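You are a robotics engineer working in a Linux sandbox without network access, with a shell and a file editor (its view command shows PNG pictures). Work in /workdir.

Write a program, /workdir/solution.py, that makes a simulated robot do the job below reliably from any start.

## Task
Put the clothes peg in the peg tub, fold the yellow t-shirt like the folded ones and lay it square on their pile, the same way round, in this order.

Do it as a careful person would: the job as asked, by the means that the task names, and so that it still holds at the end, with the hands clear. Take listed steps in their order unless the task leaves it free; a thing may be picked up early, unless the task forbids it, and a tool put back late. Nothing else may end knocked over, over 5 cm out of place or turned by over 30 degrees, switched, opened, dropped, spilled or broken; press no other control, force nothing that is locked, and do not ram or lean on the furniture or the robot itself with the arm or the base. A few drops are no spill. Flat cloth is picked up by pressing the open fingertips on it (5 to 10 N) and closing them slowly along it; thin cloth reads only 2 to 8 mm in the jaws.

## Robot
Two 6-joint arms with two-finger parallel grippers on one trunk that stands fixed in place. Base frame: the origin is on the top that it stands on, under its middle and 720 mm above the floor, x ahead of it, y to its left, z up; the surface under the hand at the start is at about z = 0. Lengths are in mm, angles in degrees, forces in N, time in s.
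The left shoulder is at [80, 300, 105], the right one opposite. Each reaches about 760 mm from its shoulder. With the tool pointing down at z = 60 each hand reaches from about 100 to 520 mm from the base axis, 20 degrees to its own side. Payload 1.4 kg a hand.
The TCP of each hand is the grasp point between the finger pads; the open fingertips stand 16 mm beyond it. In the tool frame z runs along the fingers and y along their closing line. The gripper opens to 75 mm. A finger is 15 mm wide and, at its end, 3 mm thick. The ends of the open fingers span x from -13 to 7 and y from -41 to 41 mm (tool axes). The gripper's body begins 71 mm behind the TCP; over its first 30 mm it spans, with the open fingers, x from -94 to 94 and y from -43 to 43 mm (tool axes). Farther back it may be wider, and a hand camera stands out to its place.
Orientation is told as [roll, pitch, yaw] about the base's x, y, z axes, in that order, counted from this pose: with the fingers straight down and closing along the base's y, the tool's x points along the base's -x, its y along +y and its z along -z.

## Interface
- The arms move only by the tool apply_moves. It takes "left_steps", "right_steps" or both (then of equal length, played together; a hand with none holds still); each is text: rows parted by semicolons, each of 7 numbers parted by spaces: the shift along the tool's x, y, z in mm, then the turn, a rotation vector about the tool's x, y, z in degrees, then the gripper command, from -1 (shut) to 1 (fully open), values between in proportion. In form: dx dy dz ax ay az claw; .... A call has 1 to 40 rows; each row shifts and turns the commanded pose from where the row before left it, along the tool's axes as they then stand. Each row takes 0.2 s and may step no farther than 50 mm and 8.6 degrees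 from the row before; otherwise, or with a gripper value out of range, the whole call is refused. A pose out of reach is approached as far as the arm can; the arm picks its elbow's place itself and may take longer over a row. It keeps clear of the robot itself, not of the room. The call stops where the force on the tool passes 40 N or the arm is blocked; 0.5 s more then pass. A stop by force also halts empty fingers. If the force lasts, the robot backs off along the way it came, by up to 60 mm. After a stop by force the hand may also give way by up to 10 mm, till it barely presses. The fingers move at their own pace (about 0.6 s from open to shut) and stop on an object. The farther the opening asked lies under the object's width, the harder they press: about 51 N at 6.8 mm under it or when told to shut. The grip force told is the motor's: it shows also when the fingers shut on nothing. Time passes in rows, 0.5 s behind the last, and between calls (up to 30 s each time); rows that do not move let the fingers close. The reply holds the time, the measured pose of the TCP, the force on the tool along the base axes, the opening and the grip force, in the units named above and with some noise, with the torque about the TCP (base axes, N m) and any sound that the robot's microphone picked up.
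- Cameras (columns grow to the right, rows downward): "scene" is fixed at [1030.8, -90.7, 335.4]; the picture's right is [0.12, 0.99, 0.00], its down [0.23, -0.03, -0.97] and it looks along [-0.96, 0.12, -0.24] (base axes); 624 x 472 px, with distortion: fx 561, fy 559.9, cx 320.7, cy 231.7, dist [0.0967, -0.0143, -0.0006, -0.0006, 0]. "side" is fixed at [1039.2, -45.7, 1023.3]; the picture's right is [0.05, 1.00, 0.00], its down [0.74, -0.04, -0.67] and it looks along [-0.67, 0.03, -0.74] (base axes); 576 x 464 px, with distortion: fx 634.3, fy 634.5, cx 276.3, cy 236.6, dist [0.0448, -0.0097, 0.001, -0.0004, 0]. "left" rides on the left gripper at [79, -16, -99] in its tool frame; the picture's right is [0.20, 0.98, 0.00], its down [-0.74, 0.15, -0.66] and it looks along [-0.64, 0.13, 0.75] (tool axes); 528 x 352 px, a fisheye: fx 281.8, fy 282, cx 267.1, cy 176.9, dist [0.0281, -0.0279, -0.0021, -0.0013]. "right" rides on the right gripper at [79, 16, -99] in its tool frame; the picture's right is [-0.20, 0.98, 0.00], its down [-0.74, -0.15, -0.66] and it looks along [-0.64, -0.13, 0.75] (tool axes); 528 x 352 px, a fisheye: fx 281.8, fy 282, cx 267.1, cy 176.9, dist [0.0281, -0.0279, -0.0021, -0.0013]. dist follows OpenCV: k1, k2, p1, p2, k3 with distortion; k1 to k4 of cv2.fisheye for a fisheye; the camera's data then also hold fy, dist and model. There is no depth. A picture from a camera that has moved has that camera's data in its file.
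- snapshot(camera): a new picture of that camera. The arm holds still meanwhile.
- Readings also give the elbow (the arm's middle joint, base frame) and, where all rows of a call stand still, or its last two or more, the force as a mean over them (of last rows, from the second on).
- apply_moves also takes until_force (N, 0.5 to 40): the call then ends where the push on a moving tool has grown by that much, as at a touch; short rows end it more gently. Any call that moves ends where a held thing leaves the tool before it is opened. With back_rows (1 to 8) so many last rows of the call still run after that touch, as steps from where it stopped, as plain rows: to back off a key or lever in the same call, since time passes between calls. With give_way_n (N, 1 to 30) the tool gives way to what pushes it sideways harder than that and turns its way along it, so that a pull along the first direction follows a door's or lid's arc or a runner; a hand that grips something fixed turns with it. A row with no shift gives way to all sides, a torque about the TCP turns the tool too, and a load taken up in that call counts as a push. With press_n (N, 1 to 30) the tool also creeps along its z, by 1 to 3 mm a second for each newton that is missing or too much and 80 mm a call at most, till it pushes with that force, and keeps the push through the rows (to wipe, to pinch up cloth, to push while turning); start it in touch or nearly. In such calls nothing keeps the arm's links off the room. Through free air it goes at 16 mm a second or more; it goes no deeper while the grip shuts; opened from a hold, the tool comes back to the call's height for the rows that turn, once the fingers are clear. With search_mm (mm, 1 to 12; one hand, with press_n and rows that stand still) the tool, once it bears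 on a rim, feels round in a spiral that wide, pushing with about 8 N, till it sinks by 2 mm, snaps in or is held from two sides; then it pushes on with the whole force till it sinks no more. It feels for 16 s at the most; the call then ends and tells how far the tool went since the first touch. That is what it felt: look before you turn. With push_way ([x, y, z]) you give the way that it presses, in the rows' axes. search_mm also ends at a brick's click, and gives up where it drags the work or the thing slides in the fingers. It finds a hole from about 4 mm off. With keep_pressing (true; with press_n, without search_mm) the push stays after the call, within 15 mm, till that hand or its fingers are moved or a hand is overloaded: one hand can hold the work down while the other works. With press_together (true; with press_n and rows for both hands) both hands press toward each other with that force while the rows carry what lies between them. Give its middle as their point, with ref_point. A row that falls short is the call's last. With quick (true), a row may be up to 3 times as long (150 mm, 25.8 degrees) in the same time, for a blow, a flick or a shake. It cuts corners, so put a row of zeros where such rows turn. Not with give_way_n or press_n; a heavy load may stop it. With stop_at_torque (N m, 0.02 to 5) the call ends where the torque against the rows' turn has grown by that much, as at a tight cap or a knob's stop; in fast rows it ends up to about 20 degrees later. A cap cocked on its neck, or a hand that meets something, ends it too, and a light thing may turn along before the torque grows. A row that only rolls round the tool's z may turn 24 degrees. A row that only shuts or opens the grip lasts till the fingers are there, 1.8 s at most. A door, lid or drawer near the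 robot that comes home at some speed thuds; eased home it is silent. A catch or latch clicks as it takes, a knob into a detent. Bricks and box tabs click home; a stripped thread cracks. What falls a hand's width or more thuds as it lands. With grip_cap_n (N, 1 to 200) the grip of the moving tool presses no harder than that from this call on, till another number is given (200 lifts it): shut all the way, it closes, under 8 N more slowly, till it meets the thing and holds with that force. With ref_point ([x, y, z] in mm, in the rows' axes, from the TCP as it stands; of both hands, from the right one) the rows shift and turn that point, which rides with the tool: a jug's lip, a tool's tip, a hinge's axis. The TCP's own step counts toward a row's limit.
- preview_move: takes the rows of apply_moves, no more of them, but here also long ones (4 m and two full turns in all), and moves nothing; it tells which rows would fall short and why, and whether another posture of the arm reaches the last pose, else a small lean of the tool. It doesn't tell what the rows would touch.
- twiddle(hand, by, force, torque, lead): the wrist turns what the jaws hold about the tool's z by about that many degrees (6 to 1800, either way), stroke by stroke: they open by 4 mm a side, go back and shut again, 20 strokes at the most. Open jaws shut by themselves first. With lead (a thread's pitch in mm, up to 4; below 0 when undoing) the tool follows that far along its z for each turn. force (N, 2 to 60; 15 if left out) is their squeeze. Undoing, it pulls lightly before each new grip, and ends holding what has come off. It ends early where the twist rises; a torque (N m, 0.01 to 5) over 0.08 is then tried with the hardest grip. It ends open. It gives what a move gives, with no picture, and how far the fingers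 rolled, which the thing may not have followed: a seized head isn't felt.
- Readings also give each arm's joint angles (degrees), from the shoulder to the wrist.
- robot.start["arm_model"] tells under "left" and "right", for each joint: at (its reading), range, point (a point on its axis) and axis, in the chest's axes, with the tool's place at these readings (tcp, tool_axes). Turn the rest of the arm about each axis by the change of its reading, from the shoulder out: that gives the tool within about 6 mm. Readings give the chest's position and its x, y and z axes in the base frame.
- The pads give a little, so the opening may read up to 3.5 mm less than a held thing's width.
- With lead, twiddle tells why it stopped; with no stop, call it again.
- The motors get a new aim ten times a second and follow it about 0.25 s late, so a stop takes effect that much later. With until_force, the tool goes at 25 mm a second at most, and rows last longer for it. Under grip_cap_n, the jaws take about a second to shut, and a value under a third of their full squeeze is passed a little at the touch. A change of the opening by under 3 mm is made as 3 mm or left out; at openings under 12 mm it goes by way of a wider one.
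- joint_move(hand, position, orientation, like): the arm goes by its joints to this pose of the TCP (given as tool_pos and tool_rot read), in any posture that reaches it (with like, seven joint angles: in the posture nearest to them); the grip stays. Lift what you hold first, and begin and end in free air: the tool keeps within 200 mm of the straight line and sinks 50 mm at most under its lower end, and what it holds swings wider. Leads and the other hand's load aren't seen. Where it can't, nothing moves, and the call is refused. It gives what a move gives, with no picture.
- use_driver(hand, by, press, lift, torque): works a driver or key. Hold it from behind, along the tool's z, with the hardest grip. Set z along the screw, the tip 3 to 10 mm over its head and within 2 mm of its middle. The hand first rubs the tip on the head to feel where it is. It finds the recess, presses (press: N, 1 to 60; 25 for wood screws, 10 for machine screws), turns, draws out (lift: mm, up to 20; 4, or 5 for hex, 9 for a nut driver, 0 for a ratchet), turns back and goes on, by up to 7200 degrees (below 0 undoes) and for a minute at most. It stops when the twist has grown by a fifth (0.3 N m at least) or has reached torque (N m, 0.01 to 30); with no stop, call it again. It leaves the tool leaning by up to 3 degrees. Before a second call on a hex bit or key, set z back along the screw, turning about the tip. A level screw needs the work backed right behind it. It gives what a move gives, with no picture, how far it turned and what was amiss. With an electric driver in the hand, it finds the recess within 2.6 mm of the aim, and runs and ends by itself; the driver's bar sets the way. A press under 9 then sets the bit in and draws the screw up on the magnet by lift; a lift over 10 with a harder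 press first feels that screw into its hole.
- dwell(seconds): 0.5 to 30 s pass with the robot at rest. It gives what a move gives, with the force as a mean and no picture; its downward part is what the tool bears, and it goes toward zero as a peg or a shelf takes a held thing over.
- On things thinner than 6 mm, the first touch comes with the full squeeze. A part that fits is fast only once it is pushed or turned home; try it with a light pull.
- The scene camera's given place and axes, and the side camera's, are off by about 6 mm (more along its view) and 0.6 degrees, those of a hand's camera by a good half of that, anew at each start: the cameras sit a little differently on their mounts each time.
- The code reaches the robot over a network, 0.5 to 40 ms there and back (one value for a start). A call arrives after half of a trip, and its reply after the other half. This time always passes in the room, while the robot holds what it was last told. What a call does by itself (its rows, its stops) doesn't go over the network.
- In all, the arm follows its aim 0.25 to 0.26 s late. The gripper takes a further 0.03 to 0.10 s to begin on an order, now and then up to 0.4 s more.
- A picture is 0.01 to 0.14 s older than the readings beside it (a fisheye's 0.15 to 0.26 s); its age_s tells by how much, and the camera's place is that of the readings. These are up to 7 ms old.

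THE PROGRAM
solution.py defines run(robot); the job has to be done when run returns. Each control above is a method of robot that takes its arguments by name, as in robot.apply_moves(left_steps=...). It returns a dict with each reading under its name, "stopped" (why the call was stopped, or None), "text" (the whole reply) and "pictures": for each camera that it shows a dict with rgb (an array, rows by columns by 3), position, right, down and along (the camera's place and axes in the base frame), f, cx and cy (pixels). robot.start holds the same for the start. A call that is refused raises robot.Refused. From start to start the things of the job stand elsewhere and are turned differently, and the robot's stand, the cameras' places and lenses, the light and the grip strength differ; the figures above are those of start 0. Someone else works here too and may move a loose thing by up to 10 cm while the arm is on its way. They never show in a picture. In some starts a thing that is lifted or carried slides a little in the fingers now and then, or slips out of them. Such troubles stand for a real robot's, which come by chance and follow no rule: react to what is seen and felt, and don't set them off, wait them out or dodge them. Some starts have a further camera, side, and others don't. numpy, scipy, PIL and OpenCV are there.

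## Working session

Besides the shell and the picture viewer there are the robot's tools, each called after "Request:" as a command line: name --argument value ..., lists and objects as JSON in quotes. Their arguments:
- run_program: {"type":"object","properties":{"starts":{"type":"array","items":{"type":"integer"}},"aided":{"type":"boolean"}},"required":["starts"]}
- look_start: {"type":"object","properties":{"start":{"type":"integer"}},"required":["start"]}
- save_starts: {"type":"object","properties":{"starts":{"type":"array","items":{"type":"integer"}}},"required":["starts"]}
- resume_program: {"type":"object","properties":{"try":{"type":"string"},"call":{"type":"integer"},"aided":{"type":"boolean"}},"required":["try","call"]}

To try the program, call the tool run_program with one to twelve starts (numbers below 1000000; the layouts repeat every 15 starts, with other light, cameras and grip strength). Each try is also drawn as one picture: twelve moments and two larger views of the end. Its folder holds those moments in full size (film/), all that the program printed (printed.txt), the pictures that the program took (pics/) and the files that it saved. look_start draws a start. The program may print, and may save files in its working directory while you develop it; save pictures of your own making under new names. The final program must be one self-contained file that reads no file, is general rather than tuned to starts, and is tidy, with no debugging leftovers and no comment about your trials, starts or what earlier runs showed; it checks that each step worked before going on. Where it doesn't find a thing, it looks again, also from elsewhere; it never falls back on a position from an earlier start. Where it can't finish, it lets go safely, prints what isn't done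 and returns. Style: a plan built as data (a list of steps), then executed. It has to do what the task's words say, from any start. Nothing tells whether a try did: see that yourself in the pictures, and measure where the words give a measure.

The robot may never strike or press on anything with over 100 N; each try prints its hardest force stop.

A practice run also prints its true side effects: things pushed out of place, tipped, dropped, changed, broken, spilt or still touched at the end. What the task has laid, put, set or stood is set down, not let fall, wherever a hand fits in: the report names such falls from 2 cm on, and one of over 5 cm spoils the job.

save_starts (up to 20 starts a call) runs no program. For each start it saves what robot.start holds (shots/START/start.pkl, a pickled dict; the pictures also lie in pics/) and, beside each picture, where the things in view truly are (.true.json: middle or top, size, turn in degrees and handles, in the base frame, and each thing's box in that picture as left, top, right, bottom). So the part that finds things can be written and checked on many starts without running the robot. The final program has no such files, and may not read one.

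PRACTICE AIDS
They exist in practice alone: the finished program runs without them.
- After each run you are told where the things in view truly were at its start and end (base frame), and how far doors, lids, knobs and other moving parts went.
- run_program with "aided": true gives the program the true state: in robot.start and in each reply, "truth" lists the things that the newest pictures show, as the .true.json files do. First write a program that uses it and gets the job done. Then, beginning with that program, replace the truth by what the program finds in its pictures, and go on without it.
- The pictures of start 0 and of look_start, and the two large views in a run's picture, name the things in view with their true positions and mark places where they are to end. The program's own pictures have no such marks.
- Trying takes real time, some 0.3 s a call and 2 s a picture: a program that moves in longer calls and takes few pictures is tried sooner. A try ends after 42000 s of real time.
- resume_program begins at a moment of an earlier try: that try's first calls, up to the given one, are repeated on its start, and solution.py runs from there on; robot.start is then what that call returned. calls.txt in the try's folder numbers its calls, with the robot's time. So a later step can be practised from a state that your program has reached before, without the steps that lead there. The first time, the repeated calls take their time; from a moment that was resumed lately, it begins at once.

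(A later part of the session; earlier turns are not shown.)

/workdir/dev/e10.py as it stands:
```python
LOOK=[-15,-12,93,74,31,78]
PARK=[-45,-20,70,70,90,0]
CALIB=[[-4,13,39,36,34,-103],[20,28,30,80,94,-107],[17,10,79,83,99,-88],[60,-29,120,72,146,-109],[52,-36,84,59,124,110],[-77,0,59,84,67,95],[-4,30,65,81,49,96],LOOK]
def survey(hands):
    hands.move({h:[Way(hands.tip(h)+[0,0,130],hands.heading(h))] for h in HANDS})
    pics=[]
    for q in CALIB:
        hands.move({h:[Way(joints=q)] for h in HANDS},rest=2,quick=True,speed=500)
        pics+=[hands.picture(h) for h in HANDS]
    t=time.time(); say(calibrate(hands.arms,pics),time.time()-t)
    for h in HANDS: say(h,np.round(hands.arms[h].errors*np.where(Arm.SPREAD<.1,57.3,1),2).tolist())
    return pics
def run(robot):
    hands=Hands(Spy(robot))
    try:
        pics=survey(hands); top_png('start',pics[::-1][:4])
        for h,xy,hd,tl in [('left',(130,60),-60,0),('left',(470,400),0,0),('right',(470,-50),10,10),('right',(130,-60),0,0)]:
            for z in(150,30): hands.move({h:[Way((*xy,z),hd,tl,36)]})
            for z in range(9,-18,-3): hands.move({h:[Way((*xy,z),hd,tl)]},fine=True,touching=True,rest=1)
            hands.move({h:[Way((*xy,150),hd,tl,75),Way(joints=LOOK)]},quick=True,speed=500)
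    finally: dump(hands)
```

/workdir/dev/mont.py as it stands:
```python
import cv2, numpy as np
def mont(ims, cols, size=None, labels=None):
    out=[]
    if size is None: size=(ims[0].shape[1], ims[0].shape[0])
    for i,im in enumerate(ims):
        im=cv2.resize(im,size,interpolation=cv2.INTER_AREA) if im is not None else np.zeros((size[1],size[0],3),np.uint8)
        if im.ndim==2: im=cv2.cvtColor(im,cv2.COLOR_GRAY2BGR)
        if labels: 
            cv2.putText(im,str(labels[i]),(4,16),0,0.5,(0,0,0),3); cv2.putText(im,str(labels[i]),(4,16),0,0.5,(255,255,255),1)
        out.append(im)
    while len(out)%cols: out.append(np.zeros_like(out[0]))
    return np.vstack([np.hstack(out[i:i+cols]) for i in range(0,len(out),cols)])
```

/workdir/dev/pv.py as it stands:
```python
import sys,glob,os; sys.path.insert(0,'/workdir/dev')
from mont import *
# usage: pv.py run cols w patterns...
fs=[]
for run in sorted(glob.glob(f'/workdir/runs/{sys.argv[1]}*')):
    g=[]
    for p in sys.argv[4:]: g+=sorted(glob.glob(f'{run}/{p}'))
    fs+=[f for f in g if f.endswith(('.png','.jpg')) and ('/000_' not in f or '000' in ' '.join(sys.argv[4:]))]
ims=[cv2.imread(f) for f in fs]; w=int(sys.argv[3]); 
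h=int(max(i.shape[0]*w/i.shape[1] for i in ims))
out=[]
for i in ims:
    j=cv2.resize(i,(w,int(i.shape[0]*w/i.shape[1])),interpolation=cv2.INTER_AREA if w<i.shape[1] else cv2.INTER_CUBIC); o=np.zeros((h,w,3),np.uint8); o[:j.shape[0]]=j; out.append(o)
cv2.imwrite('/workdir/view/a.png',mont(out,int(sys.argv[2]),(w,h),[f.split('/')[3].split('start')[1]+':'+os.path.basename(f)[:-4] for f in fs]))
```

```bash
cd /workdir; cut -c1-250 runs/014_start12/log.txt | sed 's/ T \[.*//' | head -40; for s in 15 22; do grep -v '^\[' runs/014_start$s/log.txt; grep -i 'reach\|stop' runs/014_start$s/log.txt | cut -c1-250; done; python3 dev/pv.py 014 2 800 'top*.png'
```

```text
[1 1s 1+1.2] survey  |l [402,296,225]e[-1,-1,-3] h0 t20 lv-0.4 F[-1,1,-3] op75.0/0 |r [400,-297,231]e[0,-1,-3] h-0 t22 lv0.3 F[-7,0,-7] op75.0/0
[2 3s 4+2.5] survey  |l [515,203,582] h124 t91 lv75.4 F[6,2,8] op75.0/0 |r [511,-199,573] h-125 t91 lv-75.9 F[0,1,0] op75.0/0
[5 6s 5+1.6] survey  |l [545,180,340] h-132 t42 lv38.8 F[0,-1,1] op75.0/0 |r [546,-180,337] h132 t42 lv-38.5 F[0,-1,-1] op75.0/0
[8 9s 7+1.6] survey  |l [408,262,179] h-105 t11 lv7.9 F[3,-1,1] op75.0/0 |r [412,-263,185] h105 t12 lv-8.4 F[2,1,2] op75.0/0
[11 12s 8+1.6] survey  |l [306,219,256] h-160 t57 lv0.9 F[0,-2,1] op75.0/0 |r [308,-215,256] h161 t57 lv-1.2 F[2,1,0] op75.0/0
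[14 16s 12+3.2] survey  |l [264,152,469] h109 t76 lv-72.6 F[0,-1,2] op75.0/0 |r [264,-149,463] h-107 t75 lv72.5 F[3,-2,0] op75.0/0
[17 20s 14+2.0] survey  |l [232,604,370] h173 t42 lv-34.8 F[0,0,-1] op75.0/0 |r [242,-607,370] h-173 t42 lv35.0 F[2,1,-3] op75.0/0
[20 23s 16+2.1] survey  |l [491,182,186] h98 t41 lv-0.5 F[-2,0,0] op75.0/0 |r [493,-182,182] h-98 t41 lv0.6 F[0,1,0] op75.0/0
[23 26s 17+1.6] survey  |l [343,188,340] h97 t62 lv-34.4 F[-1,0,-1] op75.0/0 |r [347,-196,336] h-98 t62 lv35.8 F[0,1,0] op75.0/0
(np.float64(0.9119394921663966), np.int64(82), array([ 41.,  34., 170.,  96.,  78., 116., 200., 101., 141., 162.,  32.,
         9.,  57.,  81., 174., 196.])) 10.482055187225342
left [-1.23, 0.1, -0.03, 3.16, 2.02, -0.54, 0.03, 0.01, 0.42, 0.63, 0.25, -0.39, -2.49, 0.1, -0.49, 7.14, -0.53, -2.03, -0.05, -0.21, 0.0]
right [1.4, 0.07, 0.43, -2.26, -1.96, -2.57, 0.06, 0.05, 0.07, 0.55, -0.25, 0.39, -0.93, 0.03, -0.91, 0.84, 2.03, -3.7, -0.33, -0.08, -0.04]
[26 48s 29+11.8] run  |l [131,62,148]e[1,2,-2] h-60 t0 lv-0.2 F[-2,6,-5] op36.0/0
[27 49s 30+1.1] run  |l [132,61,28]e[2,1,-2] h-60 t0 lv-0.2 F[1,-3,2] op36.0/0
[28 50s 31+0.9] run  |l [130,60,9]e[0,0,0] h-60 t0 lv-0.1 F[1,1,1] op36.0/0
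[29 51s 32+1.0] run  |l [130,60,7]e[0,0,1] h-60 t0 lv-0.1 F[0,0,1] op36.0/0
[30 52s 33+0.9] run  |l [129,60,4]e[-1,0,1] h-60 t0 lv-0.1 F[0,0,2] op36.0/0
[31 52s 34+0.9] run  |l [129,59,1]e[-1,-1,1] h-60 t0 lv-0.1 F[1,0,7] op36.0/0
[32 53s 35+1.0] run  |l [129,59,1]e[-1,-1,4] h-60 t0 lv-0.1 F[1,0,3] op36.0/0
[33 54s 36+0.9] run  |l [129,59,1]e[-1,-1,7] h-60 t0 lv-0.1 F[0,1,5] op36.0/0
[34 55s 37+0.9] run  |l [129,59,1]e[-1,-1,10] h-60 t0 lv-0.1 F[1,-2,8] op36.0/0
[35 56s 38+1.0] run  |l [129,59,1]e[-1,-1,13] h-60 t0 lv-0.1 F[0,-2,9] op36.0/0
[36 56s 39+0.9] run  |l [129,59,1]e[-1,-1,16] h-60 t0 lv-0.1 F[1,-2,12] op36.0/0
[37 59s 41+2.4] run  |l [336,198,325]e[206,138,175] h98 t59 lv-32.4 F[-2,-4,-4] op75.0/0
[38 61s 44+3.4] run  |l [471,401,150]e[1,1,0] h1 t13 lv3.0 F[-9,-1,-2] op36.0/0
[39 62s 46+1.1] run  |l [473,399,30]e[3,-1,0] h0 t0 lv0.1 F[-12,-2,-3] op36.0/0
[40 63s 46+0.9] run  |l [468,399,4]e[-2,-1,-5] h0 t1 lv-0.1 F[2,1,0] op36.0/0
[41 64s 48+1.0] run  |l [468,400,2]e[-2,0,-4] h0 t1 lv-0.1 F[3,0,1] op36.0/0
[42 65s 48+0.9] run  |l [469,400,1]e[-1,0,-2] h0 t1 lv0.0 F[3,0,0] op36.0/0
[43 66s 49+0.9] run  |l [469,400,1]e[-1,0,1] h-0 t0 lv0.1 F[4,0,3] op36.0/0
[44 66s 50+1.0] run  |l [469,400,1]e[-1,0,4] h-0 t0 lv0.1 F[5,1,3] op36.0/0
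[45 67s 51+0.9] run  |l [469,400,0]e[-1,0,6] h-0 t0 lv0.1 F[6,1,6] op36.0/0
[46 68s 52+0.9] run  |l [469,400,0]e[-1,0,9] h0 t0 lv0.2 F[6,1,6] op36.0/0
[47 69s 53+1.0] run  |l [469,400,0]e[-1,0,12] h0 t0 lv0.1 F[9,1,7] op36.0/0
[48 70s 54+0.9] run  |l [469,401,0]e[-1,1,15] h0 t1 lv0.3 F[3,0,6] op36.0/0
[49 72s 56+1.9] run  |l [336,205,323]e[-134,-195,173] h98 t59 lv-31.6 F[1,2,4] op75.0/0
[50 74s 59+3.2] run  |r [470,-49,158]e[0,1,8] h10 t22 lv5.0 F[-5,-2,-2] op36.0/0
[51 75s 60+1.1] run  |r [469,-52,35]e[-1,-2,5] h10 t10 lv0.3 F[9,6,3] op36.0/0
[52 76s 61+0.9] run  |r [471,-48,11]e[1,2,2] h10 t10 lv0.1 F[2,1,0] op36.0/0
(np.float64(0.9254486884491486), np.int64(106), array([ 44.,  16., 159., 108., 151., 139., 212., 162., 153., 196.,  23.,
        11., 108., 107., 199., 223.])) 10.989344358444214
left [-0.61, 0.49, 0.0, 0.36, 0.04, 0.01, 0.06, 0.01, 0.14, 0.29, 0.19, 1.2, -2.29, -0.09, -0.81, -4.52, -0.94, 5.34, -0.12, -0.11, 0.01]
right [1.09, 0.08, 0.23, -2.23, -0.5, 2.46, 0.07, 0.02, 0.32, 0.48, -0.19, -1.2, -0.05, 0.18, -0.36, -6.47, -3.62, 3.11, -0.16, 0.24, 0.04]
(np.float64(0.8871983210912907), np.int64(56), array([ 79.,   0., 169.,  84., 149., 105., 140., 115., 137., 167.,  68.,
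         0.,  63.,  95., 161., 159.])) 10.460598230361938
left [0.53, -0.0, 0.41, 0.32, -0.33, -3.95, 0.06, -0.0, 0.2, 0.46, -0.09, -0.44, -0.81, -0.01, -0.25, -1.04, 1.3, -0.96, -0.08, 0.07, 0.03]
right [0.1, 0.92, -0.14, 1.86, 0.91, 2.29, 0.05, 0.03, 0.14, 0.77, 0.09, 0.44, 0.35, 0.1, -0.66, -3.63, 3.5, -0.38, -0.02, -0.29, -0.0]
```

View /workdir/view/a.png

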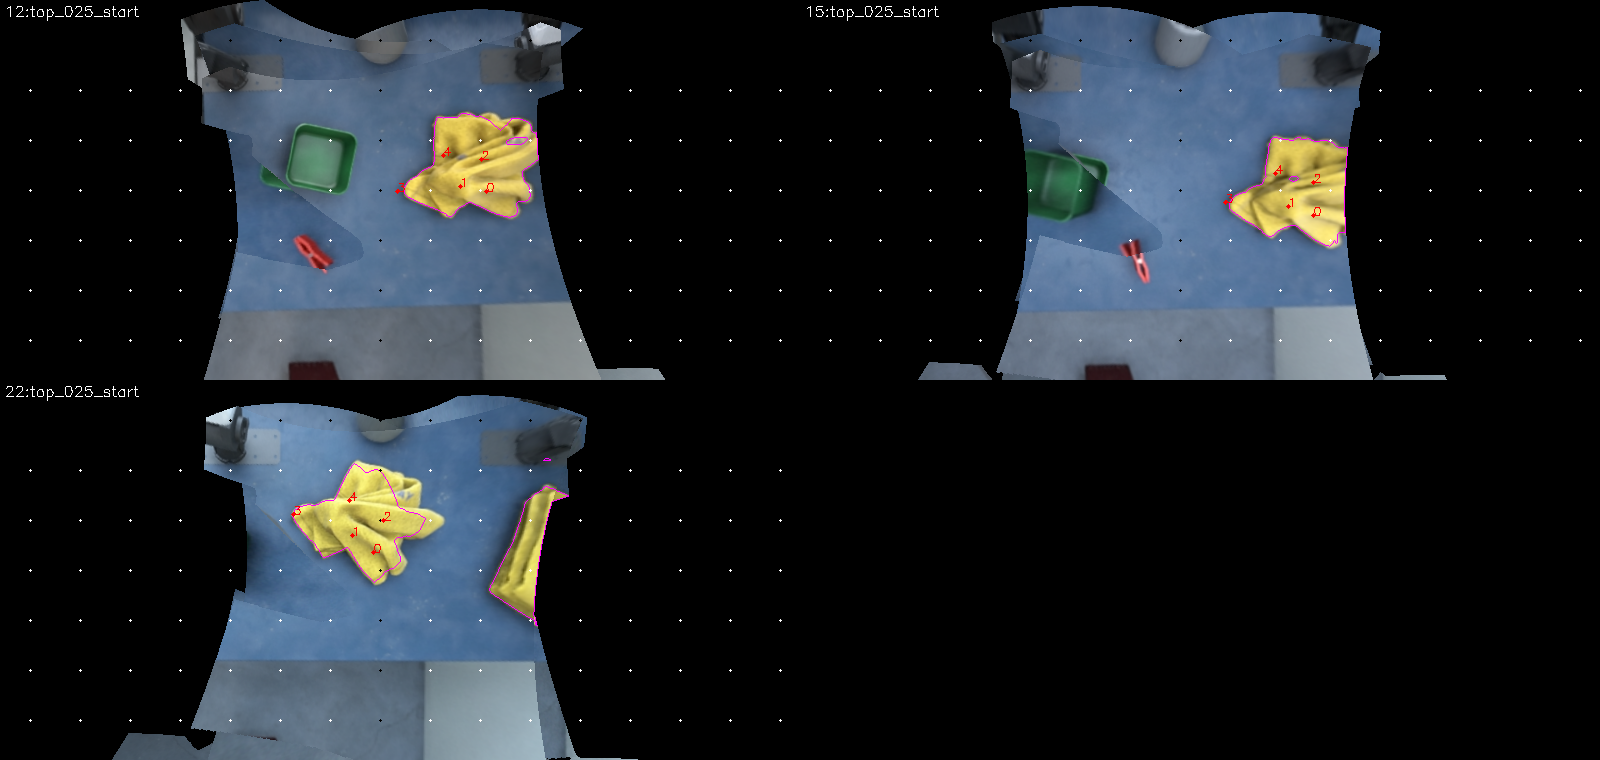

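```bash
cd /workdir; ls; ls dev dev/src runs | head -100; wc -l dev/src/*.py dev/dbg.py dev/e10.py
```

```text
dev
pics
runs
shots
solution.py
start0
view
dev:
ba1.py
ba2.py
cam.py
chk1.py
dbg.py
e1.py
e10.py
e2.py
e3.py
e4.py
e5.py
e6.py
e7.py
e8.py
e9.py
fit1.py
fit2.py
kin.py
lib0.py
lib1.py
lib2.py
lib3.py
lib4.py
looks.py
mont.py
poses.py
poses2.py
pv.py
src
t_ik.py

dev/src:
a_geo.py
b_hands.py
c_calib.py
d_vision.py

runs:
002_start14
003_start15
004_start15
005_start15
006_start15
007_start11
007_start15
007_start8
008_start15
009_start12
009_start15
009_start18
010_start18
011_start12
011_start15
011_start18
012_start14
013_start12
013_start15
014_start12
014_start15
014_start22
  219 dev/src/a_geo.py
  158 dev/src/b_hands.py
  125 dev/src/c_calib.py
   63 dev/src/d_vision.py
   50 dev/dbg.py
   21 dev/e10.py
  636 total
```

```bash
cd /workdir; cat dev/src/a_geo.py dev/src/b_hands.py
```

```text
"""Put the clothes peg in its tub, then fold the yellow t-shirt and lay it on the pile."""
from dataclasses import dataclass, replace

import cv2
import numpy as np
from scipy import ndimage, optimize
from scipy.spatial import cKDTree
from scipy.spatial.transform import Rotation

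HANDS = ("left", "right")
DOWN = np.diag([-1.0, 1.0, -1.0])  # tool axes with the fingers down, closing along y
TIP = np.array([-3.0, 0.0, 16.0])  # middle of the fingertips in the tool frame
OPEN = 75.0


class Trouble(Exception):
    """A step did not work."""


# ---------------------------------------------------------------- geometry

def unit(degrees):
    return np.array([np.cos(np.radians(degrees)), np.sin(np.radians(degrees))])


def bearing(v):
    return float(np.degrees(np.arctan2(v[1], v[0])))


def wrap(degrees, period=360.0):
    return (degrees + period / 2) % period - period / 2


def norm(v):
    return float(np.linalg.norm(v))


def turn(axis, degrees):
    return Rotation.from_rotvec(np.radians(degrees) * np.asarray(axis, float)).as_matrix()


def turn_z(degrees):
    return turn([0, 0, 1], degrees)


def rotation_vector(matrix):
    return Rotation.from_matrix(matrix).as_rotvec()


def cross_matrix(v):
    return np.cross(np.eye(3), np.asarray(v)[..., None, :])


def at_height(xy, z):
    return np.array([xy[0], xy[1], z], float)


def tool_axes(heading, tilt=0.0):
    """Fingers that lean toward `heading` by `tilt`; their closing line stays level."""
    return turn_z(heading) @ turn([0, -1, 0], tilt) @ DOWN


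class Picture:
    """A picture with its camera's place, axes and lens."""

    def __init__(self, data):
        self.rgb = np.asarray(data["rgb"])
        self.position = np.array(data["position"], float)
        self.axes = np.array([data["right"], data["down"], data["along"]], float)
        self.focal = np.array([data["f"], data.get("fy", data["f"])])
        self.centre = np.array([data["cx"], data["cy"]])
        self.dist = np.r_[data.get("dist", []), np.zeros(5)][:4]

    def correct(self, error):
        self.position = self.position + error[:3]
        self.axes = self.axes @ Rotation.from_rotvec(error[3:]).as_matrix().T

    def stretch(self, angle):
        return 1 + np.polyval(np.r_[self.dist[::-1], 0], angle * angle)

    def project(self, points):
        d = (np.asarray(points, float) - self.position) @ self.axes.T
        radius = np.hypot(d[..., 0], d[..., 1]) + 1e-9
        angle = np.arctan2(radius, d[..., 2])
        pixels = d[..., :2] * (angle * self.stretch(angle) / radius)[..., None] * self.focal + self.centre
        pixels[angle > 1.08] = -100
        return pixels

    def rays(self, pixels):
        xy = (np.asarray(pixels, float) - self.centre) / self.focal
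        radius = angle = np.linalg.norm(xy, axis=-1) + 1e-9
        for _ in range(8):
            angle = radius / self.stretch(angle)
        local = np.concatenate([xy * (np.sin(angle) / radius)[..., None], np.cos(angle)[..., None]], -1)
        return local @ self.axes

    def on_level(self, pixels, z):
        rays = self.rays(pixels)
        return (self.position + rays * ((z - self.position[2]) / rays[..., 2:]))[..., :2]


# ---------------------------------------------------------------- the arms

class Arm:
    """Kinematics of one arm, and the error between its readings and its true pose."""

    # Spread of the errors: joint zeros, joint sag, base shift and lean, camera mount.
    SPREAD = np.r_[0.025, 0.012, 0.015, 0.04, 0.04, 0.04, 0.001, 0.001, 0.004, 0.006,
                   1.5, 1.5, 2.0, 0.005, 0.01, 4.0, 4.0, 4.0, 0.004, 0.004, 0.004]
    USUAL = np.r_[np.zeros(6), 0.001, 0.0, 0.006, 0.012, np.zeros(11)]

    def __init__(self, model, chest):
        used = [i for i, axis in enumerate(model["axis"]) if norm(axis) > 0.5]
        self.used = used
        self.at = np.array(model["at"])[used]
        self.range = np.array(model["range"])[used]
        self.points = np.array(model["point"])[used] + chest
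        self.axes = np.array([np.array(model["axis"][i]) / norm(model["axis"][i]) for i in used])
        self.tcp = np.array(model["tcp"]) + chest
        self.tool = Rotation.from_matrix(np.array(model["tool_axes"]).T).as_matrix()
        self.base = self.points[0, :2]
        self.sign = np.sign(self.axes[0, 2])
        shoulder, elbow, wrist, swivel, roll = self.points[1:]
        centre = roll + self.axes[5] * ((swivel - roll) @ self.axes[5])
        self.shoulder = np.array([norm(shoulder[:2] - self.base), shoulder[2]])
        self.links = norm(elbow - shoulder), norm(wrist - elbow), norm(centre - wrist)
        self.crook = np.degrees(np.arccos((wrist - elbow)[2] / self.links[1])) - self.at[1] - self.at[2]
        self.hand = self.tool.T @ (self.tcp - centre)
        self.errors = self.USUAL.copy()

    def azimuth(self, xy):
        return bearing(np.asarray(xy)[:2] - self.base)

    def radius(self, xy):
        return norm(np.asarray(xy)[:2] - self.base)

    def forward(self, joints):
        """TCP, tool axes, joint points and joint axes at these readings."""
        rotation, shift, points, axes = np.eye(3), np.zeros(3), [], []
        for point, axis, angle in zip(self.points, self.axes, np.asarray(joints) - self.at):
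            points.append(rotation @ point + shift)
            axes.append(rotation @ axis)
            step = turn(axis, angle)
            shift = rotation @ (point - step @ point) + shift
            rotation = rotation @ step
        return rotation @ self.tcp + shift, rotation @ self.tool, np.array(points), np.array(axes)

    def inverse(self, tcp, tool):
        """Joint readings for a pose, and by how many degrees they keep within their ranges."""
        centre = tcp - tool @ self.hand
        azimuth = self.azimuth(centre)
        x, _, z = (turn_z(-azimuth) @ tool).T
        pitch = np.arctan2(z[0], z[2]) % (2 * np.pi)
        rest = np.array([np.cos(pitch), 0, -np.sin(pitch)])
        roll = np.arctan2(x @ np.cross(z, rest), x @ rest)
        upper, fore, wrist = self.links
        span = [self.radius(centre), centre[2]] - wrist * np.array([np.sin(pitch), np.cos(pitch)]) - self.shoulder
        cosine = (span @ span - upper ** 2 - fore ** 2) / (2 * upper * fore)
        bend = np.arccos(np.clip(cosine, -1, 1))
        lift = np.arctan2(*span) - np.arctan2(fore * np.sin(bend), upper + fore * np.cos(bend))
        lift, bend, pitch, swivel, roll = np.degrees([lift, bend, pitch, np.arcsin(np.clip(z[1], -1, 1)), roll])
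        joints = np.array([self.sign * azimuth, lift, bend - self.crook, pitch - lift - bend + self.crook,
                           90 - self.sign * swivel, self.sign * roll])
        margin = min((joints - self.range[:, 0]).min(), (self.range[:, 1] - joints).min())
        return joints, min(margin, 200 * (0.985 - cosine))

    def error_basis(self, joints, point, camera):
        """How each error shifts and turns a point that rides on the tool."""
        tcp, tool, points, axes = self.forward(joints)
        by_joint = np.vstack([np.cross(axes, point - points).T, axes.T])
        parts = [(points[1] + points[2]) / 2, (points[2] + points[3]) / 2, *points[3:], tcp - 90 * tool[:, 2]]
        weights = np.array([10, 7, 3.5, 3.5, 3.5, 6]) / 1000
        torques = [sum(w * np.cross(part - points[j], [0, 0, -1]) @ axes[j]
                       for w, part, link in zip(weights, parts, (1, 2, 2, 3, 4, 5)) if link >= j)
                   for j in range(1, 5)]
        by_base = np.block([[np.eye(3), -cross_matrix(point - at_height(self.base, 0))], [np.zeros((3, 3)), np.eye(3)]])
        by_mount = np.kron(np.eye(2), tool) * camera
        return np.hstack([by_joint, by_joint[:, 1:5] * (np.array(torques) - [5, 5, 0.5, 0]), by_base[:, :5], by_mount])

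    def error(self, joints, point, camera=False):
        return self.error_basis(joints, point, camera) @ self.errors

    def true_pose(self, tcp, tool):
        error = self.error(self.inverse(tcp, tool)[0], tcp)
        return tcp + error[:3], Rotation.from_rotvec(error[3:]).as_matrix() @ tool

    def read_pose(self, tcp, tool):
        """What the readings show when the tool truly has this pose."""
        pose = tcp, tool
        for _ in range(2):
            error = self.error(self.inverse(*pose)[0], pose[0])
            pose = tcp - error[:3], Rotation.from_rotvec(-error[3:]).as_matrix() @ tool
        return pose

    def within_reach(self, tcp, tool):
        """The tool axes, leaned outward or inward no more than the joints ask for."""
        axis = turn_z(self.azimuth(tcp)) @ [0, -1, 0]
        best = None
        for lean in [0, *range(2, 12, 2), *range(-2, -12, -2), *range(12, 120, 2), *range(-12, -60, -2)]:
            leaned = turn(axis, lean) @ tool
            margin = self.inverse(tcp, leaned)[1]
            if margin > 2:
                return leaned
            if best is None or margin > best[0]:
                best = margin, leaned
        return best[1]

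    def blend(self, start, end, share):
        """A pose part of the way along a straight line, turned as the wrist can follow."""
        def split(tcp, tool):
            local = turn_z(-self.azimuth(tcp)) @ tool
            axis = np.cross([0, 0, -1], local[:, 2])
            swing = axis * np.arctan2(norm(axis), -local[2, 2]) / (norm(axis) + 1e-12)
            rest = Rotation.from_rotvec(-swing).as_matrix() @ local @ DOWN
            return np.r_[swing, bearing(rest[:, 0])]
        tcp = start[0] + (end[0] - start[0]) * share
        mix = split(*start) * (1 - share) + split(*end) * share
        tool = turn_z(self.azimuth(tcp)) @ Rotation.from_rotvec(mix[:3]).as_matrix() @ turn_z(mix[3]) @ DOWN
        return tcp, self.within_reach(tcp, tool)


@dataclass
class Way:
    """A waypoint: where the fingertips truly are to be, or else joint readings."""
    tip: object = None
    heading: float = None  # None: away from the arm's base
    tilt: float = 0.0
    opening: float = None
    joints: object = None
    rows: int = 1


class Hands:
    """Moves both hands through waypoints and takes pictures with their cameras."""

    def __init__(self, robot):
        self.robot = robot
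        self.reading = dict(robot.start)
        chest = np.array(robot.start["chest position"])
        self.arms = {h: Arm(robot.start["arm_model"][h], chest) for h in HANDS}
        self.command = {h: self.read(h) for h in HANDS}
        self.settled = {h: 1 for h in HANDS}
        self.lag = {h: np.zeros(6) for h in HANDS}
        self.aperture = {h: OPEN for h in HANDS}

    def read(self, hand):
        angles = Rotation.from_euler("xyz", self.reading[hand + "_tool_rot"], degrees=True)
        return np.array(self.reading[hand + "_tool_pos"], float), angles.as_matrix() @ DOWN

    def joints(self, hand):
        return np.array(self.reading[hand + "_joint angles"])[self.arms[hand].used]

    def pose(self, hand):
        return self.arms[hand].true_pose(*self.read(hand))

    def tip(self, hand):
        tcp, tool = self.pose(hand)
        return tcp + tool @ TIP

    def heading(self, hand):
        """The heading of the closing line, counted from the arm's azimuth so as not to wrap."""
        tcp, tool = self.pose(hand)
        azimuth = self.arms[hand].azimuth(tcp)
        return azimuth + wrap(bearing(tool[:, 1]) - 90 - azimuth)

    def opening(self, hand):
        return self.reading[hand + "_opening"]

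    def target(self, hand, way):
        """The pose, as the readings would show it, that a waypoint asks for."""
        arm = self.arms[hand]
        if way.joints is not None:
            return arm.forward(way.joints)[:2]
        tip = np.array(way.tip, float)
        tool = asked = tool_axes(arm.azimuth(tip) if way.heading is None else way.heading, way.tilt)
        for _ in range(2):
            tool = arm.within_reach(tip - tool @ TIP, asked)
        tcp, tool = arm.read_pose(tip - tool @ TIP, tool)
        return tcp, arm.within_reach(tcp, tool)

    def reaches(self, hand, way):
        """Whether the hand can take a waypoint just as it is given."""
        tool = tool_axes(way.heading, way.tilt)
        arm = self.arms[hand]
        return arm.inverse(*arm.read_pose(np.array(way.tip) - tool @ TIP, tool))[1] > 2.5

    def stretch(self, hand, start, end, way, count):
        """The rows that lead from one pose to the next."""
        arm = self.arms[hand]
        first, last = arm.inverse(*start)[0], arm.inverse(*end)[0]
        poses = [arm.blend(start, end, share) if way.joints is None else arm.forward(first + (last - first) * share)
                 for share in np.arange(1, count) / count]
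        poses = [start, *poses, end]
        return np.array([np.r_[a[1].T @ (b[0] - a[0]), np.degrees(rotation_vector(a[1].T @ b[1]))]
                         for a, b in zip(poses, poses[1:])])

    def move(self, ways, speed=230.0, rest=0, fine=False, touching=False, **options):
        """Plays the waypoints of one or both hands together; tells whether they got through.

        With `fine` the hands also make up for the lag that their last free move left."""
        limits = (148.0, 25.5) if options.get("quick") else (49.5, 8.5)
        rows = {h: [] for h in ways}
        for together in zip(*ways.values()):
            ends, count = {}, max(way.rows for way in together)
            for hand, way in zip(ways, together):
                ends[hand] = self.command[hand]
                if way.tip is not None or way.joints is not None:
                    tcp, tool = self.target(hand, way)
                    lag = self.lag[hand] * fine
                    tcp, tool = tcp + lag[:3], Rotation.from_rotvec(lag[3:]).as_matrix() @ tool
                    ends[hand] = tcp, self.arms[hand].within_reach(tcp, tool)
                count = max(count, int(np.ceil(norm(ends[hand][0] - self.command[hand][0]) / (speed * 0.2))))
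            for _ in range(12):
                steps = {h: self.stretch(h, self.command[h], ends[h], way, count) for h, way in zip(ways, together)}
                excess = max((np.linalg.norm(s.reshape(-1, 2, 3), axis=2) / limits).max() for s in steps.values())
                if excess <= 1:
                    break
                count = max(count + 1, int(count * min(excess, 3)))
            for hand, way in zip(ways, together):
                before = self.aperture[hand]
                self.aperture[hand] = before if way.opening is None else way.opening
                openings = np.linspace(before, self.aperture[hand], count + 1)[1:]
                rows[hand] += np.c_[steps[hand], openings if way.rows > 1 else [openings[-1]] * count].tolist()
                self.command[hand] = ends[hand]
        for hand in ways:
            rows[hand] += [[0.0] * 6 + [self.aperture[hand]]] * rest
        through = self.play(rows, options)
        for hand in ways:
            self.take_stock(hand, through, fine or touching, touching)
        return through

    def play(self, rows, options):
        for first in range(0, max(map(len, rows.values())), 40):
            steps = {hand + "_steps": "; ".join(
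                " ".join(f"{v:.3f}" for v in [*row[:6], -1 if row[6] < 11 else 2 * row[6] / OPEN - 1])
                for row in listed[first:first + 40]) for hand, listed in rows.items()}
            self.reading = self.robot.apply_moves(**steps, **options)
            if self.reading["stopped"] or any("out of reach" in key for key in self.reading):
                return False
        return True

    def take_stock(self, hand, through, biased, touching):
        """Keeps track of the commanded pose, which the robot doesn't tell, and of the hand's lag behind it."""
        tcp, tool = self.read(hand)
        if not through:
            self.command[hand], self.settled[hand], self.lag[hand] = (tcp, tool), 1, np.zeros(6)
            return
        command_tcp, command_tool = self.command[hand]
        lag = np.r_[command_tcp - tcp, rotation_vector(command_tool @ tool.T)]
        if not biased:
            self.settled[hand] += 1
            drift = lag / self.settled[hand]
            self.command[hand] = command_tcp - drift[:3], Rotation.from_rotvec(-drift[3:]).as_matrix() @ command_tool
            lag = lag - drift
        if not touching:
            self.lag[hand] = lag

    def picture(self, hand):
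        """A picture of a hand's camera, with the camera where it truly is."""
        picture = Picture(self.robot.snapshot(camera=hand)["pictures"][hand])
        picture.joints, picture.hand = self.joints(hand), hand
        picture.correct(self.arms[hand].error(picture.joints, picture.position, camera=True))
        picture.free = clear_of_fingers(picture, *self.pose(hand), self.opening(hand))
        return picture


def clear_of_fingers(picture, tcp, tool, opening):
    """The pixels that the camera's own gripper doesn't hide."""
    finger = np.array([[8, 0, 16], [-13, 0, 16], [8, 4, 16], [-13, 4, 16], [9, 22, -66], [-30, -4, -58], [-30, 22, -66]])
    parts = [(finger + [0, opening / 2, 0]) * [1, side, 1] for side in (1, -1)]
    hidden = np.zeros(picture.rgb.shape[:2], np.uint8)
    for part in parts:
        pixels = picture.project(tcp + part @ tool.T)
        cv2.fillConvexPoly(hidden, cv2.convexHull(np.int32(pixels[pixels[:, 0] > -50])), 1)
    height, width = hidden.shape
    hidden[int(0.83 * height):, int(0.15 * width):int(0.85 * width)] = 1
    return cv2.dilate(hidden, cv2.getStructuringElement(cv2.MORPH_ELLIPSE, (17, 17))) == 0
```

```bash
cd /workdir; cat dev/src/c_calib.py dev/src/d_vision.py dev/dbg.py dev/e10.py
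```

```text
# ---------------------------------------------------------------- self-calibration

def features(picture):
    grey = cv2.createCLAHE(3, (6, 6)).apply(cv2.cvtColor(picture.rgb, cv2.COLOR_RGB2GRAY))
    free = cv2.erode(np.uint8(picture.free), np.ones((21, 21)))
    points, looks = cv2.SIFT_create(1800, contrastThreshold=0.015, enable_precise_upscale=True).detectAndCompute(grey, free)
    pixels = np.array([point.pt for point in points])
    return pixels, np.sqrt(looks / looks.sum(1, keepdims=True)), picture.rays(pixels)


def matches(first, second, baseline):
    """Index pairs of the features that two pictures share."""
    likeness = first[1] @ second[1].T
    planes = np.cross(baseline, first[2])
    planes /= np.linalg.norm(planes, axis=1, keepdims=True)
    likeness[np.abs(np.float32(planes) @ np.float32(second[2]).T) > 0.18] = 0
    i, j, back = np.arange(len(likeness)), likeness.argmax(1), likeness.argmax(0)
    best = likeness[i, j]
    likeness[i, j] = 0
    good = (back[j] == i) & (best > 0.85) & (1 - best < 0.64 * (1 - likeness.max(1)))
    i, j = i[good], j[good]
    if len(i) < 12:
        return []
    ahead = Rotation.align_vectors([[0, 0, 1]], [first[2][i].mean(0) + second[2][j].mean(0)])[0]
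    a, b = ahead.apply(first[2][i]), ahead.apply(second[2][j])
    good = (a[:, 2] > 0.3) & (b[:, 2] > 0.3)
    if good.sum() < 12:
        return []
    a, b = a[good, :2] / a[good, 2:], b[good, :2] / b[good, 2:]
    fits = cv2.findEssentialMat(a, b, np.eye(3), cv2.RANSAC, 0.999, 0.005, 300)[1]
    if fits is None or fits.sum() < 12 or fits.mean() < 0.4:
        return []
    return list(zip(i[good][fits[:, 0] > 0], j[good][fits[:, 0] > 0]))


def sightings(pictures):
    """For each sighting of a spot seen more than once: its picture, spot, ray and whether it looks like the table."""
    found = [features(picture) for picture in pictures]
    parent = {}

    def root(key):
        while parent.setdefault(key, key) != key:
            key = parent[key]
        return key

    for a in range(len(pictures)):
        for b in range(a):
            for i, j in matches(found[a], found[b], pictures[b].position - pictures[a].position):
                parent[root((a, i))] = root((b, j))
    spots = {}
    for key in list(parent):
        spots.setdefault(root(key), []).append(key)
    spots = [spot for spot in spots.values() if len({view for view, _ in spot}) == len(spot)]
    if len(spots) < 100:
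        raise Trouble("the hand cameras see too little to check the arms")
    tops = [table_coloured(picture.rgb) for picture in pictures]
    rows = [(view, index, found[view][2][i], tops[view][tuple(np.int32(found[view][0][i][::-1]))])
            for index, spot in enumerate(spots) for view, i in spot]
    return [np.array(column) for column in zip(*rows)]


def calibrate(arms, pictures):
    """Bundle adjustment: finds the arms' errors from the pictures and puts the pictures' poses right."""
    view, spot, rays, blue = sightings(pictures)
    views, spots, size = len(pictures), spot.max() + 1, len(Arm.SPREAD)
    basis = np.zeros((views, 6, 2, size))
    for index, picture in enumerate(pictures):
        basis[index, :, HANDS.index(picture.hand)] = arms[picture.hand].error_basis(picture.joints, picture.position, True)
    basis = basis.reshape(6 * views, -1)
    gain = basis * np.tile(Arm.SPREAD, 2) ** 2
    prior = np.linalg.inv(gain @ basis.T + np.diag(np.tile([0.6] * 3 + [0.002] * 3, views) ** 2))
    origins = np.array([picture.position for picture in pictures])
    errors = np.zeros((views, 6))
    blue = np.bincount(spot, blue) > 0.7 * np.bincount(spot)
    on_table = np.zeros(spots, bool)

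    def summed(index, count, values):
        total = np.zeros((count, *values.shape[1:]))
        np.add.at(total, index, values)
        return total

    for step in range(40):
        seen = Rotation.from_rotvec(errors[view, 3:]).apply(rays)
        eyes = (origins + errors[:, :3])[view]
        if step in (0, 6, 12):
            across = np.eye(3) - seen[:, :, None] * seen[:, None]
            pull = np.einsum("nij,nj->ni", across, eyes) + 0.002 * (eyes + 900 * seen)
            points = np.linalg.solve(summed(spot, spots, across + 0.002 * np.eye(3)), summed(spot, spots, pull)[..., None])[..., 0]
        if step in (15, 20, 25, 30):
            on_table = blue & (np.abs(points[:, 2]) < (30 if step == 15 else 8)) & (np.abs(points[:, 1]) < 350)
        depth = np.linalg.norm(points[spot] - eyes, axis=1)
        toward = (points[spot] - eyes) / depth[:, None]
        miss = toward - seen
        off = np.linalg.norm(miss, axis=1)
        weight = (off < 0.012 if step > 20 else 1) / (1 + (off / max(0.003, 0.06 * 0.8 ** step)) ** 2) / 0.002 ** 2
        by_point = (np.eye(3) - toward[:, :, None] * toward[:, None]) / depth[:, None, None]
        slopes = np.concatenate([-by_point, cross_matrix(seen), by_point], 2)
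        normal = np.einsum("n,nki,nkj->nij", weight, slopes, slopes)
        push = -np.einsum("n,nki,nk->ni", weight, slopes, miss)
        point_normal, point_push = summed(spot, spots, normal[:, 6:, 6:]), summed(spot, spots, push[:, 6:])
        point_normal += np.eye(3) / (0.3 * np.bincount(spot, depth) / np.bincount(spot))[:, None, None] ** 2
        level = on_table / (1 + (points[:, 2] / 4) ** 2)
        point_normal[:, 2, 2] += level
        point_push[:, 2] -= level * points[:, 2]
        coupling = np.zeros((views, 6, spots, 3))
        coupling[view, :, spot] = normal[:, :6, 6:]
        coupling = coupling.reshape(6 * views, spots, 3)
        loose = np.linalg.inv(point_normal)
        passed = (coupling.transpose(1, 0, 2) @ loose).transpose(1, 0, 2).reshape(6 * views, -1)
        system = prior - passed @ coupling.reshape(6 * views, -1).T
        for index, block in enumerate(summed(view, views, normal[:, :6, :6])):
            system[6 * index:6 * index + 6, 6 * index:6 * index + 6] += block
        change = np.linalg.solve(system, summed(view, views, push[:, :6]).ravel() - prior @ errors.ravel()
                                 - passed @ point_push.ravel())
        points += np.einsum("nij,nj->ni", loose, point_push - np.einsum("inj,i->nj", coupling, change))
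        errors += change.reshape(views, 6)
    if np.mean(off < 0.006) < 0.5:
        raise Trouble("the hand cameras' pictures don't fit together")
    for hand, found in zip(HANDS, (gain.T @ prior @ errors.ravel()).reshape(2, size)):
        arms[hand].errors = arms[hand].errors + found
    for picture, error in zip(pictures, errors):
        picture.correct(error)
    return np.mean(off < 0.006), on_table.sum(), np.bincount(view, off < 0.006)


# ---------------------------------------------------------------- seeing the table

CELL = 2.0
CORNER = np.array([-80.0, -760.0])
GRID = np.stack(np.meshgrid(np.arange(380), np.arange(800), indexing="ij"), -1) * CELL + CORNER


def to_cells(xy):
    return (np.asarray(xy) - CORNER) / CELL


def sample(grid_values, xy):
    cells = np.moveaxis(to_cells(xy), -1, 0)
    return ndimage.map_coordinates(np.float32(grid_values), cells.reshape(2, -1), order=1, mode="nearest").reshape(cells.shape[1:])


def channels(rgb):
    return np.moveaxis(cv2.GaussianBlur(np.float32(rgb), (0, 0), 0.7), -1, 0)


def yellowness(rgb):
    red, green, blue = channels(rgb)
    return (np.minimum(red, green) - blue) / (np.maximum(red, green) + blue + 20)


def redness(rgb):
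    red, green, blue = channels(rgb)
    return (red - np.maximum(green, blue)) / (red + np.maximum(green, blue) + 20)


def greenness(rgb):
    red, green, blue = channels(rgb)
    return (green - np.maximum(red, blue)) / (green + np.maximum(red, blue) + 20)


def blueness(rgb):
    red, _, blue = channels(rgb)
    return (blue - red) / (blue + red + 20)


def table_coloured(rgb):
    return blueness(rgb) > 0.14


def from_above(picture, values, z=0.0, steepest=0.5):
    """A picture's values laid on a level, and where that level is in view."""
    points = np.dstack([GRID, np.full(GRID.shape[:2], z)])
    pixels = np.float32(picture.project(points))
    seen = cv2.remap(np.float32(picture.free), pixels, None, cv2.INTER_LINEAR) > 0.99
    seen &= (picture.position[2] - z) > steepest * np.linalg.norm(points - picture.position, axis=-1)
    return cv2.remap(values, pixels, None, cv2.INTER_LINEAR), seen


def yellow_from_above(pictures, z=3.0):
    """Where yellow cloth lies: some picture shows it and none shows the bare table. Also where nothing is known."""
    yellow, bare = np.zeros((2, *GRID.shape[:2]), bool)
    for picture in pictures:
        colour, seen = from_above(picture, np.dstack([yellowness(picture.rgb), blueness(picture.rgb)]), z)
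        yellow |= seen & (colour[..., 0] > 0.13)
        bare |= seen & (colour[..., 0] <= 0.13) & (ndimage.maximum_filter(colour[..., 1], 7) > 0.14)
    return yellow & ~bare, ~yellow & ~bare


import time, pickle
LOG=open('log.txt','w'); T0=time.time(); THINGS={}; NCALL=[0]; REC=[]
def say(*a): print(*a,file=LOG,flush=True)
def I(v): return str(np.round(np.array(v,float)).astype(int).tolist()).replace(' ','')
def note(r):
    for t in r.get('truth') or []:
        n=t['name']
        if n.startswith('folded'): n+=str(int(t['centre'][2]//21))
        THINGS[n]=t
def corner(i): t=THINGS['yellow t-shirt']; return np.array(t['own_corners'][i] if i<4 else t['neck'])
class Spy:
    def __init__(s,robot,start=None): s.r=robot; s.start=start or robot.start; s.Refused=robot.Refused; note(robot.start)
    def __getattr__(s,n):
        def f(**k):
            r=getattr(s.r,n)(**k); NCALL[0]+=1; note(r); return r
        return f
_move=Hands.move
def move(self,ways,*a,**k):
    import sys
    t=self.reading['clock']; ok=_move(self,ways,*a,**k); L=self.reading; s=THINGS.get('yellow t-shirt'); f=sys._getframe(1)
    def one(h):
        p,R=self.pose(h); y=R[:,1]; w=[w for w in ways[h] if w.tip is not None]
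        return f"|{h[0]} {I(self.tip(h))}"+(f"e{I(self.tip(h)-w[-1].tip)}" if w else '')+f" h{self.heading(h):.0f} t{np.degrees(np.arccos(-R[2,2])):.0f} lv{np.degrees(np.arcsin(y[2])):.1f} F{I(L[h+'_ft_force'])} op{L[h+'_opening']}/{L[h+'_finger_force']:.0f}"
    say(f"[{NCALL[0]} {time.time()-T0:.0f}s {L['clock']:.0f}+{L['clock']-t:.1f}] {f.f_code.co_name}",L['stopped'] or '',*[x[:150] for x in L['text'].split('\n') if not x.startswith(('left_','right_','left joints','right joints','chest','clock'))],*[one(h) for h in ways],*(['T',I(s['own_corners']),I(s['neck'])] if s else []))
    return ok
Hands.move=move
_pic=Hands.picture
def picture(self,hand):
    p=_pic(self,hand); p.call=NCALL[0]; p.truth=dict(THINGS); REC.append(p); return p
Hands.picture=picture
def dump(hands,extra=None):
    pickle.dump(dict(pics=[p.__dict__ for p in REC],errors={h:hands.arms[h].errors for h in HANDS},extra=extra),open('rec.pkl','wb'))
def top_png(name,pics,marks=(),z=3.):
    acc=np.zeros((*GRID.shape[:2],3)); n=np.zeros(GRID.shape[:2])
    for p in pics:
        c,s=from_above(p,np.float32(p.rgb),z); s=s&(n==0); acc+=c*s[...,None]; n+=s
    im=np.uint8(acc/np.maximum(n,1)[...,None])[...,::-1].copy()
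    y,_=yellow_from_above(pics,z); cv2.drawContours(im,cv2.findContours(np.uint8(y),cv2.RETR_LIST,cv2.CHAIN_APPROX_NONE)[0],-1,(255,0,255),1)
    for x in range(0,601,100):
        for yy in range(-700,801,100): cv2.circle(im,tuple(np.int32(to_cells((x,yy))[::-1])),1,(255,255,255) if x and yy else (0,0,0),-1)
    if 'yellow t-shirt' in THINGS:
        for i in range(5): c=tuple(np.int32(to_cells(corner(i)[:2])[::-1])); cv2.circle(im,c,2,(0,0,255),-1); cv2.putText(im,str(i),c,0,.4,(0,0,255))
    for m in marks: cv2.drawMarker(im,tuple(np.int32(to_cells(np.array(m)[:2])[::-1])),(0,0,0),cv2.MARKER_CROSS,9)
    cv2.imwrite(f'top_{NCALL[0]:03d}_{name}.png',im)
def snap(hands,*cams):
    for c in cams:
        try: hands.robot.snapshot(camera=c)
        except Exception as e: pass
LOOK=[-15,-12,93,74,31,78]
PARK=[-45,-20,70,70,90,0]
CALIB=[[-4,13,39,36,34,-103],[20,28,30,80,94,-107],[17,10,79,83,99,-88],[60,-29,120,72,146,-109],[52,-36,84,59,124,110],[-77,0,59,84,67,95],[-4,30,65,81,49,96],LOOK]
def survey(hands):
    hands.move({h:[Way(hands.tip(h)+[0,0,130],hands.heading(h))] for h in HANDS})
    pics=[]
    for q in CALIB:
        hands.move({h:[Way(joints=q)] for h in HANDS},rest=2,quick=True,speed=500)
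        pics+=[hands.picture(h) for h in HANDS]
    t=time.time(); say(calibrate(hands.arms,pics),time.time()-t)
    for h in HANDS: say(h,np.round(hands.arms[h].errors*np.where(Arm.SPREAD<.1,57.3,1),2).tolist())
    return pics
def run(robot):
    hands=Hands(Spy(robot))
    try:
        pics=survey(hands); top_png('start',pics[::-1][:4])
        for h,xy,hd,tl in [('left',(130,60),-60,0),('left',(470,400),0,0),('right',(470,-50),10,10),('right',(130,-60),0,0)]:
            for z in(150,30): hands.move({h:[Way((*xy,z),hd,tl,36)]})
            for z in range(9,-18,-3): hands.move({h:[Way((*xy,z),hd,tl)]},fine=True,touching=True,rest=1)
            hands.move({h:[Way((*xy,150),hd,tl,75),Way(joints=LOOK)]},quick=True,speed=500)
    finally: dump(hands)
```

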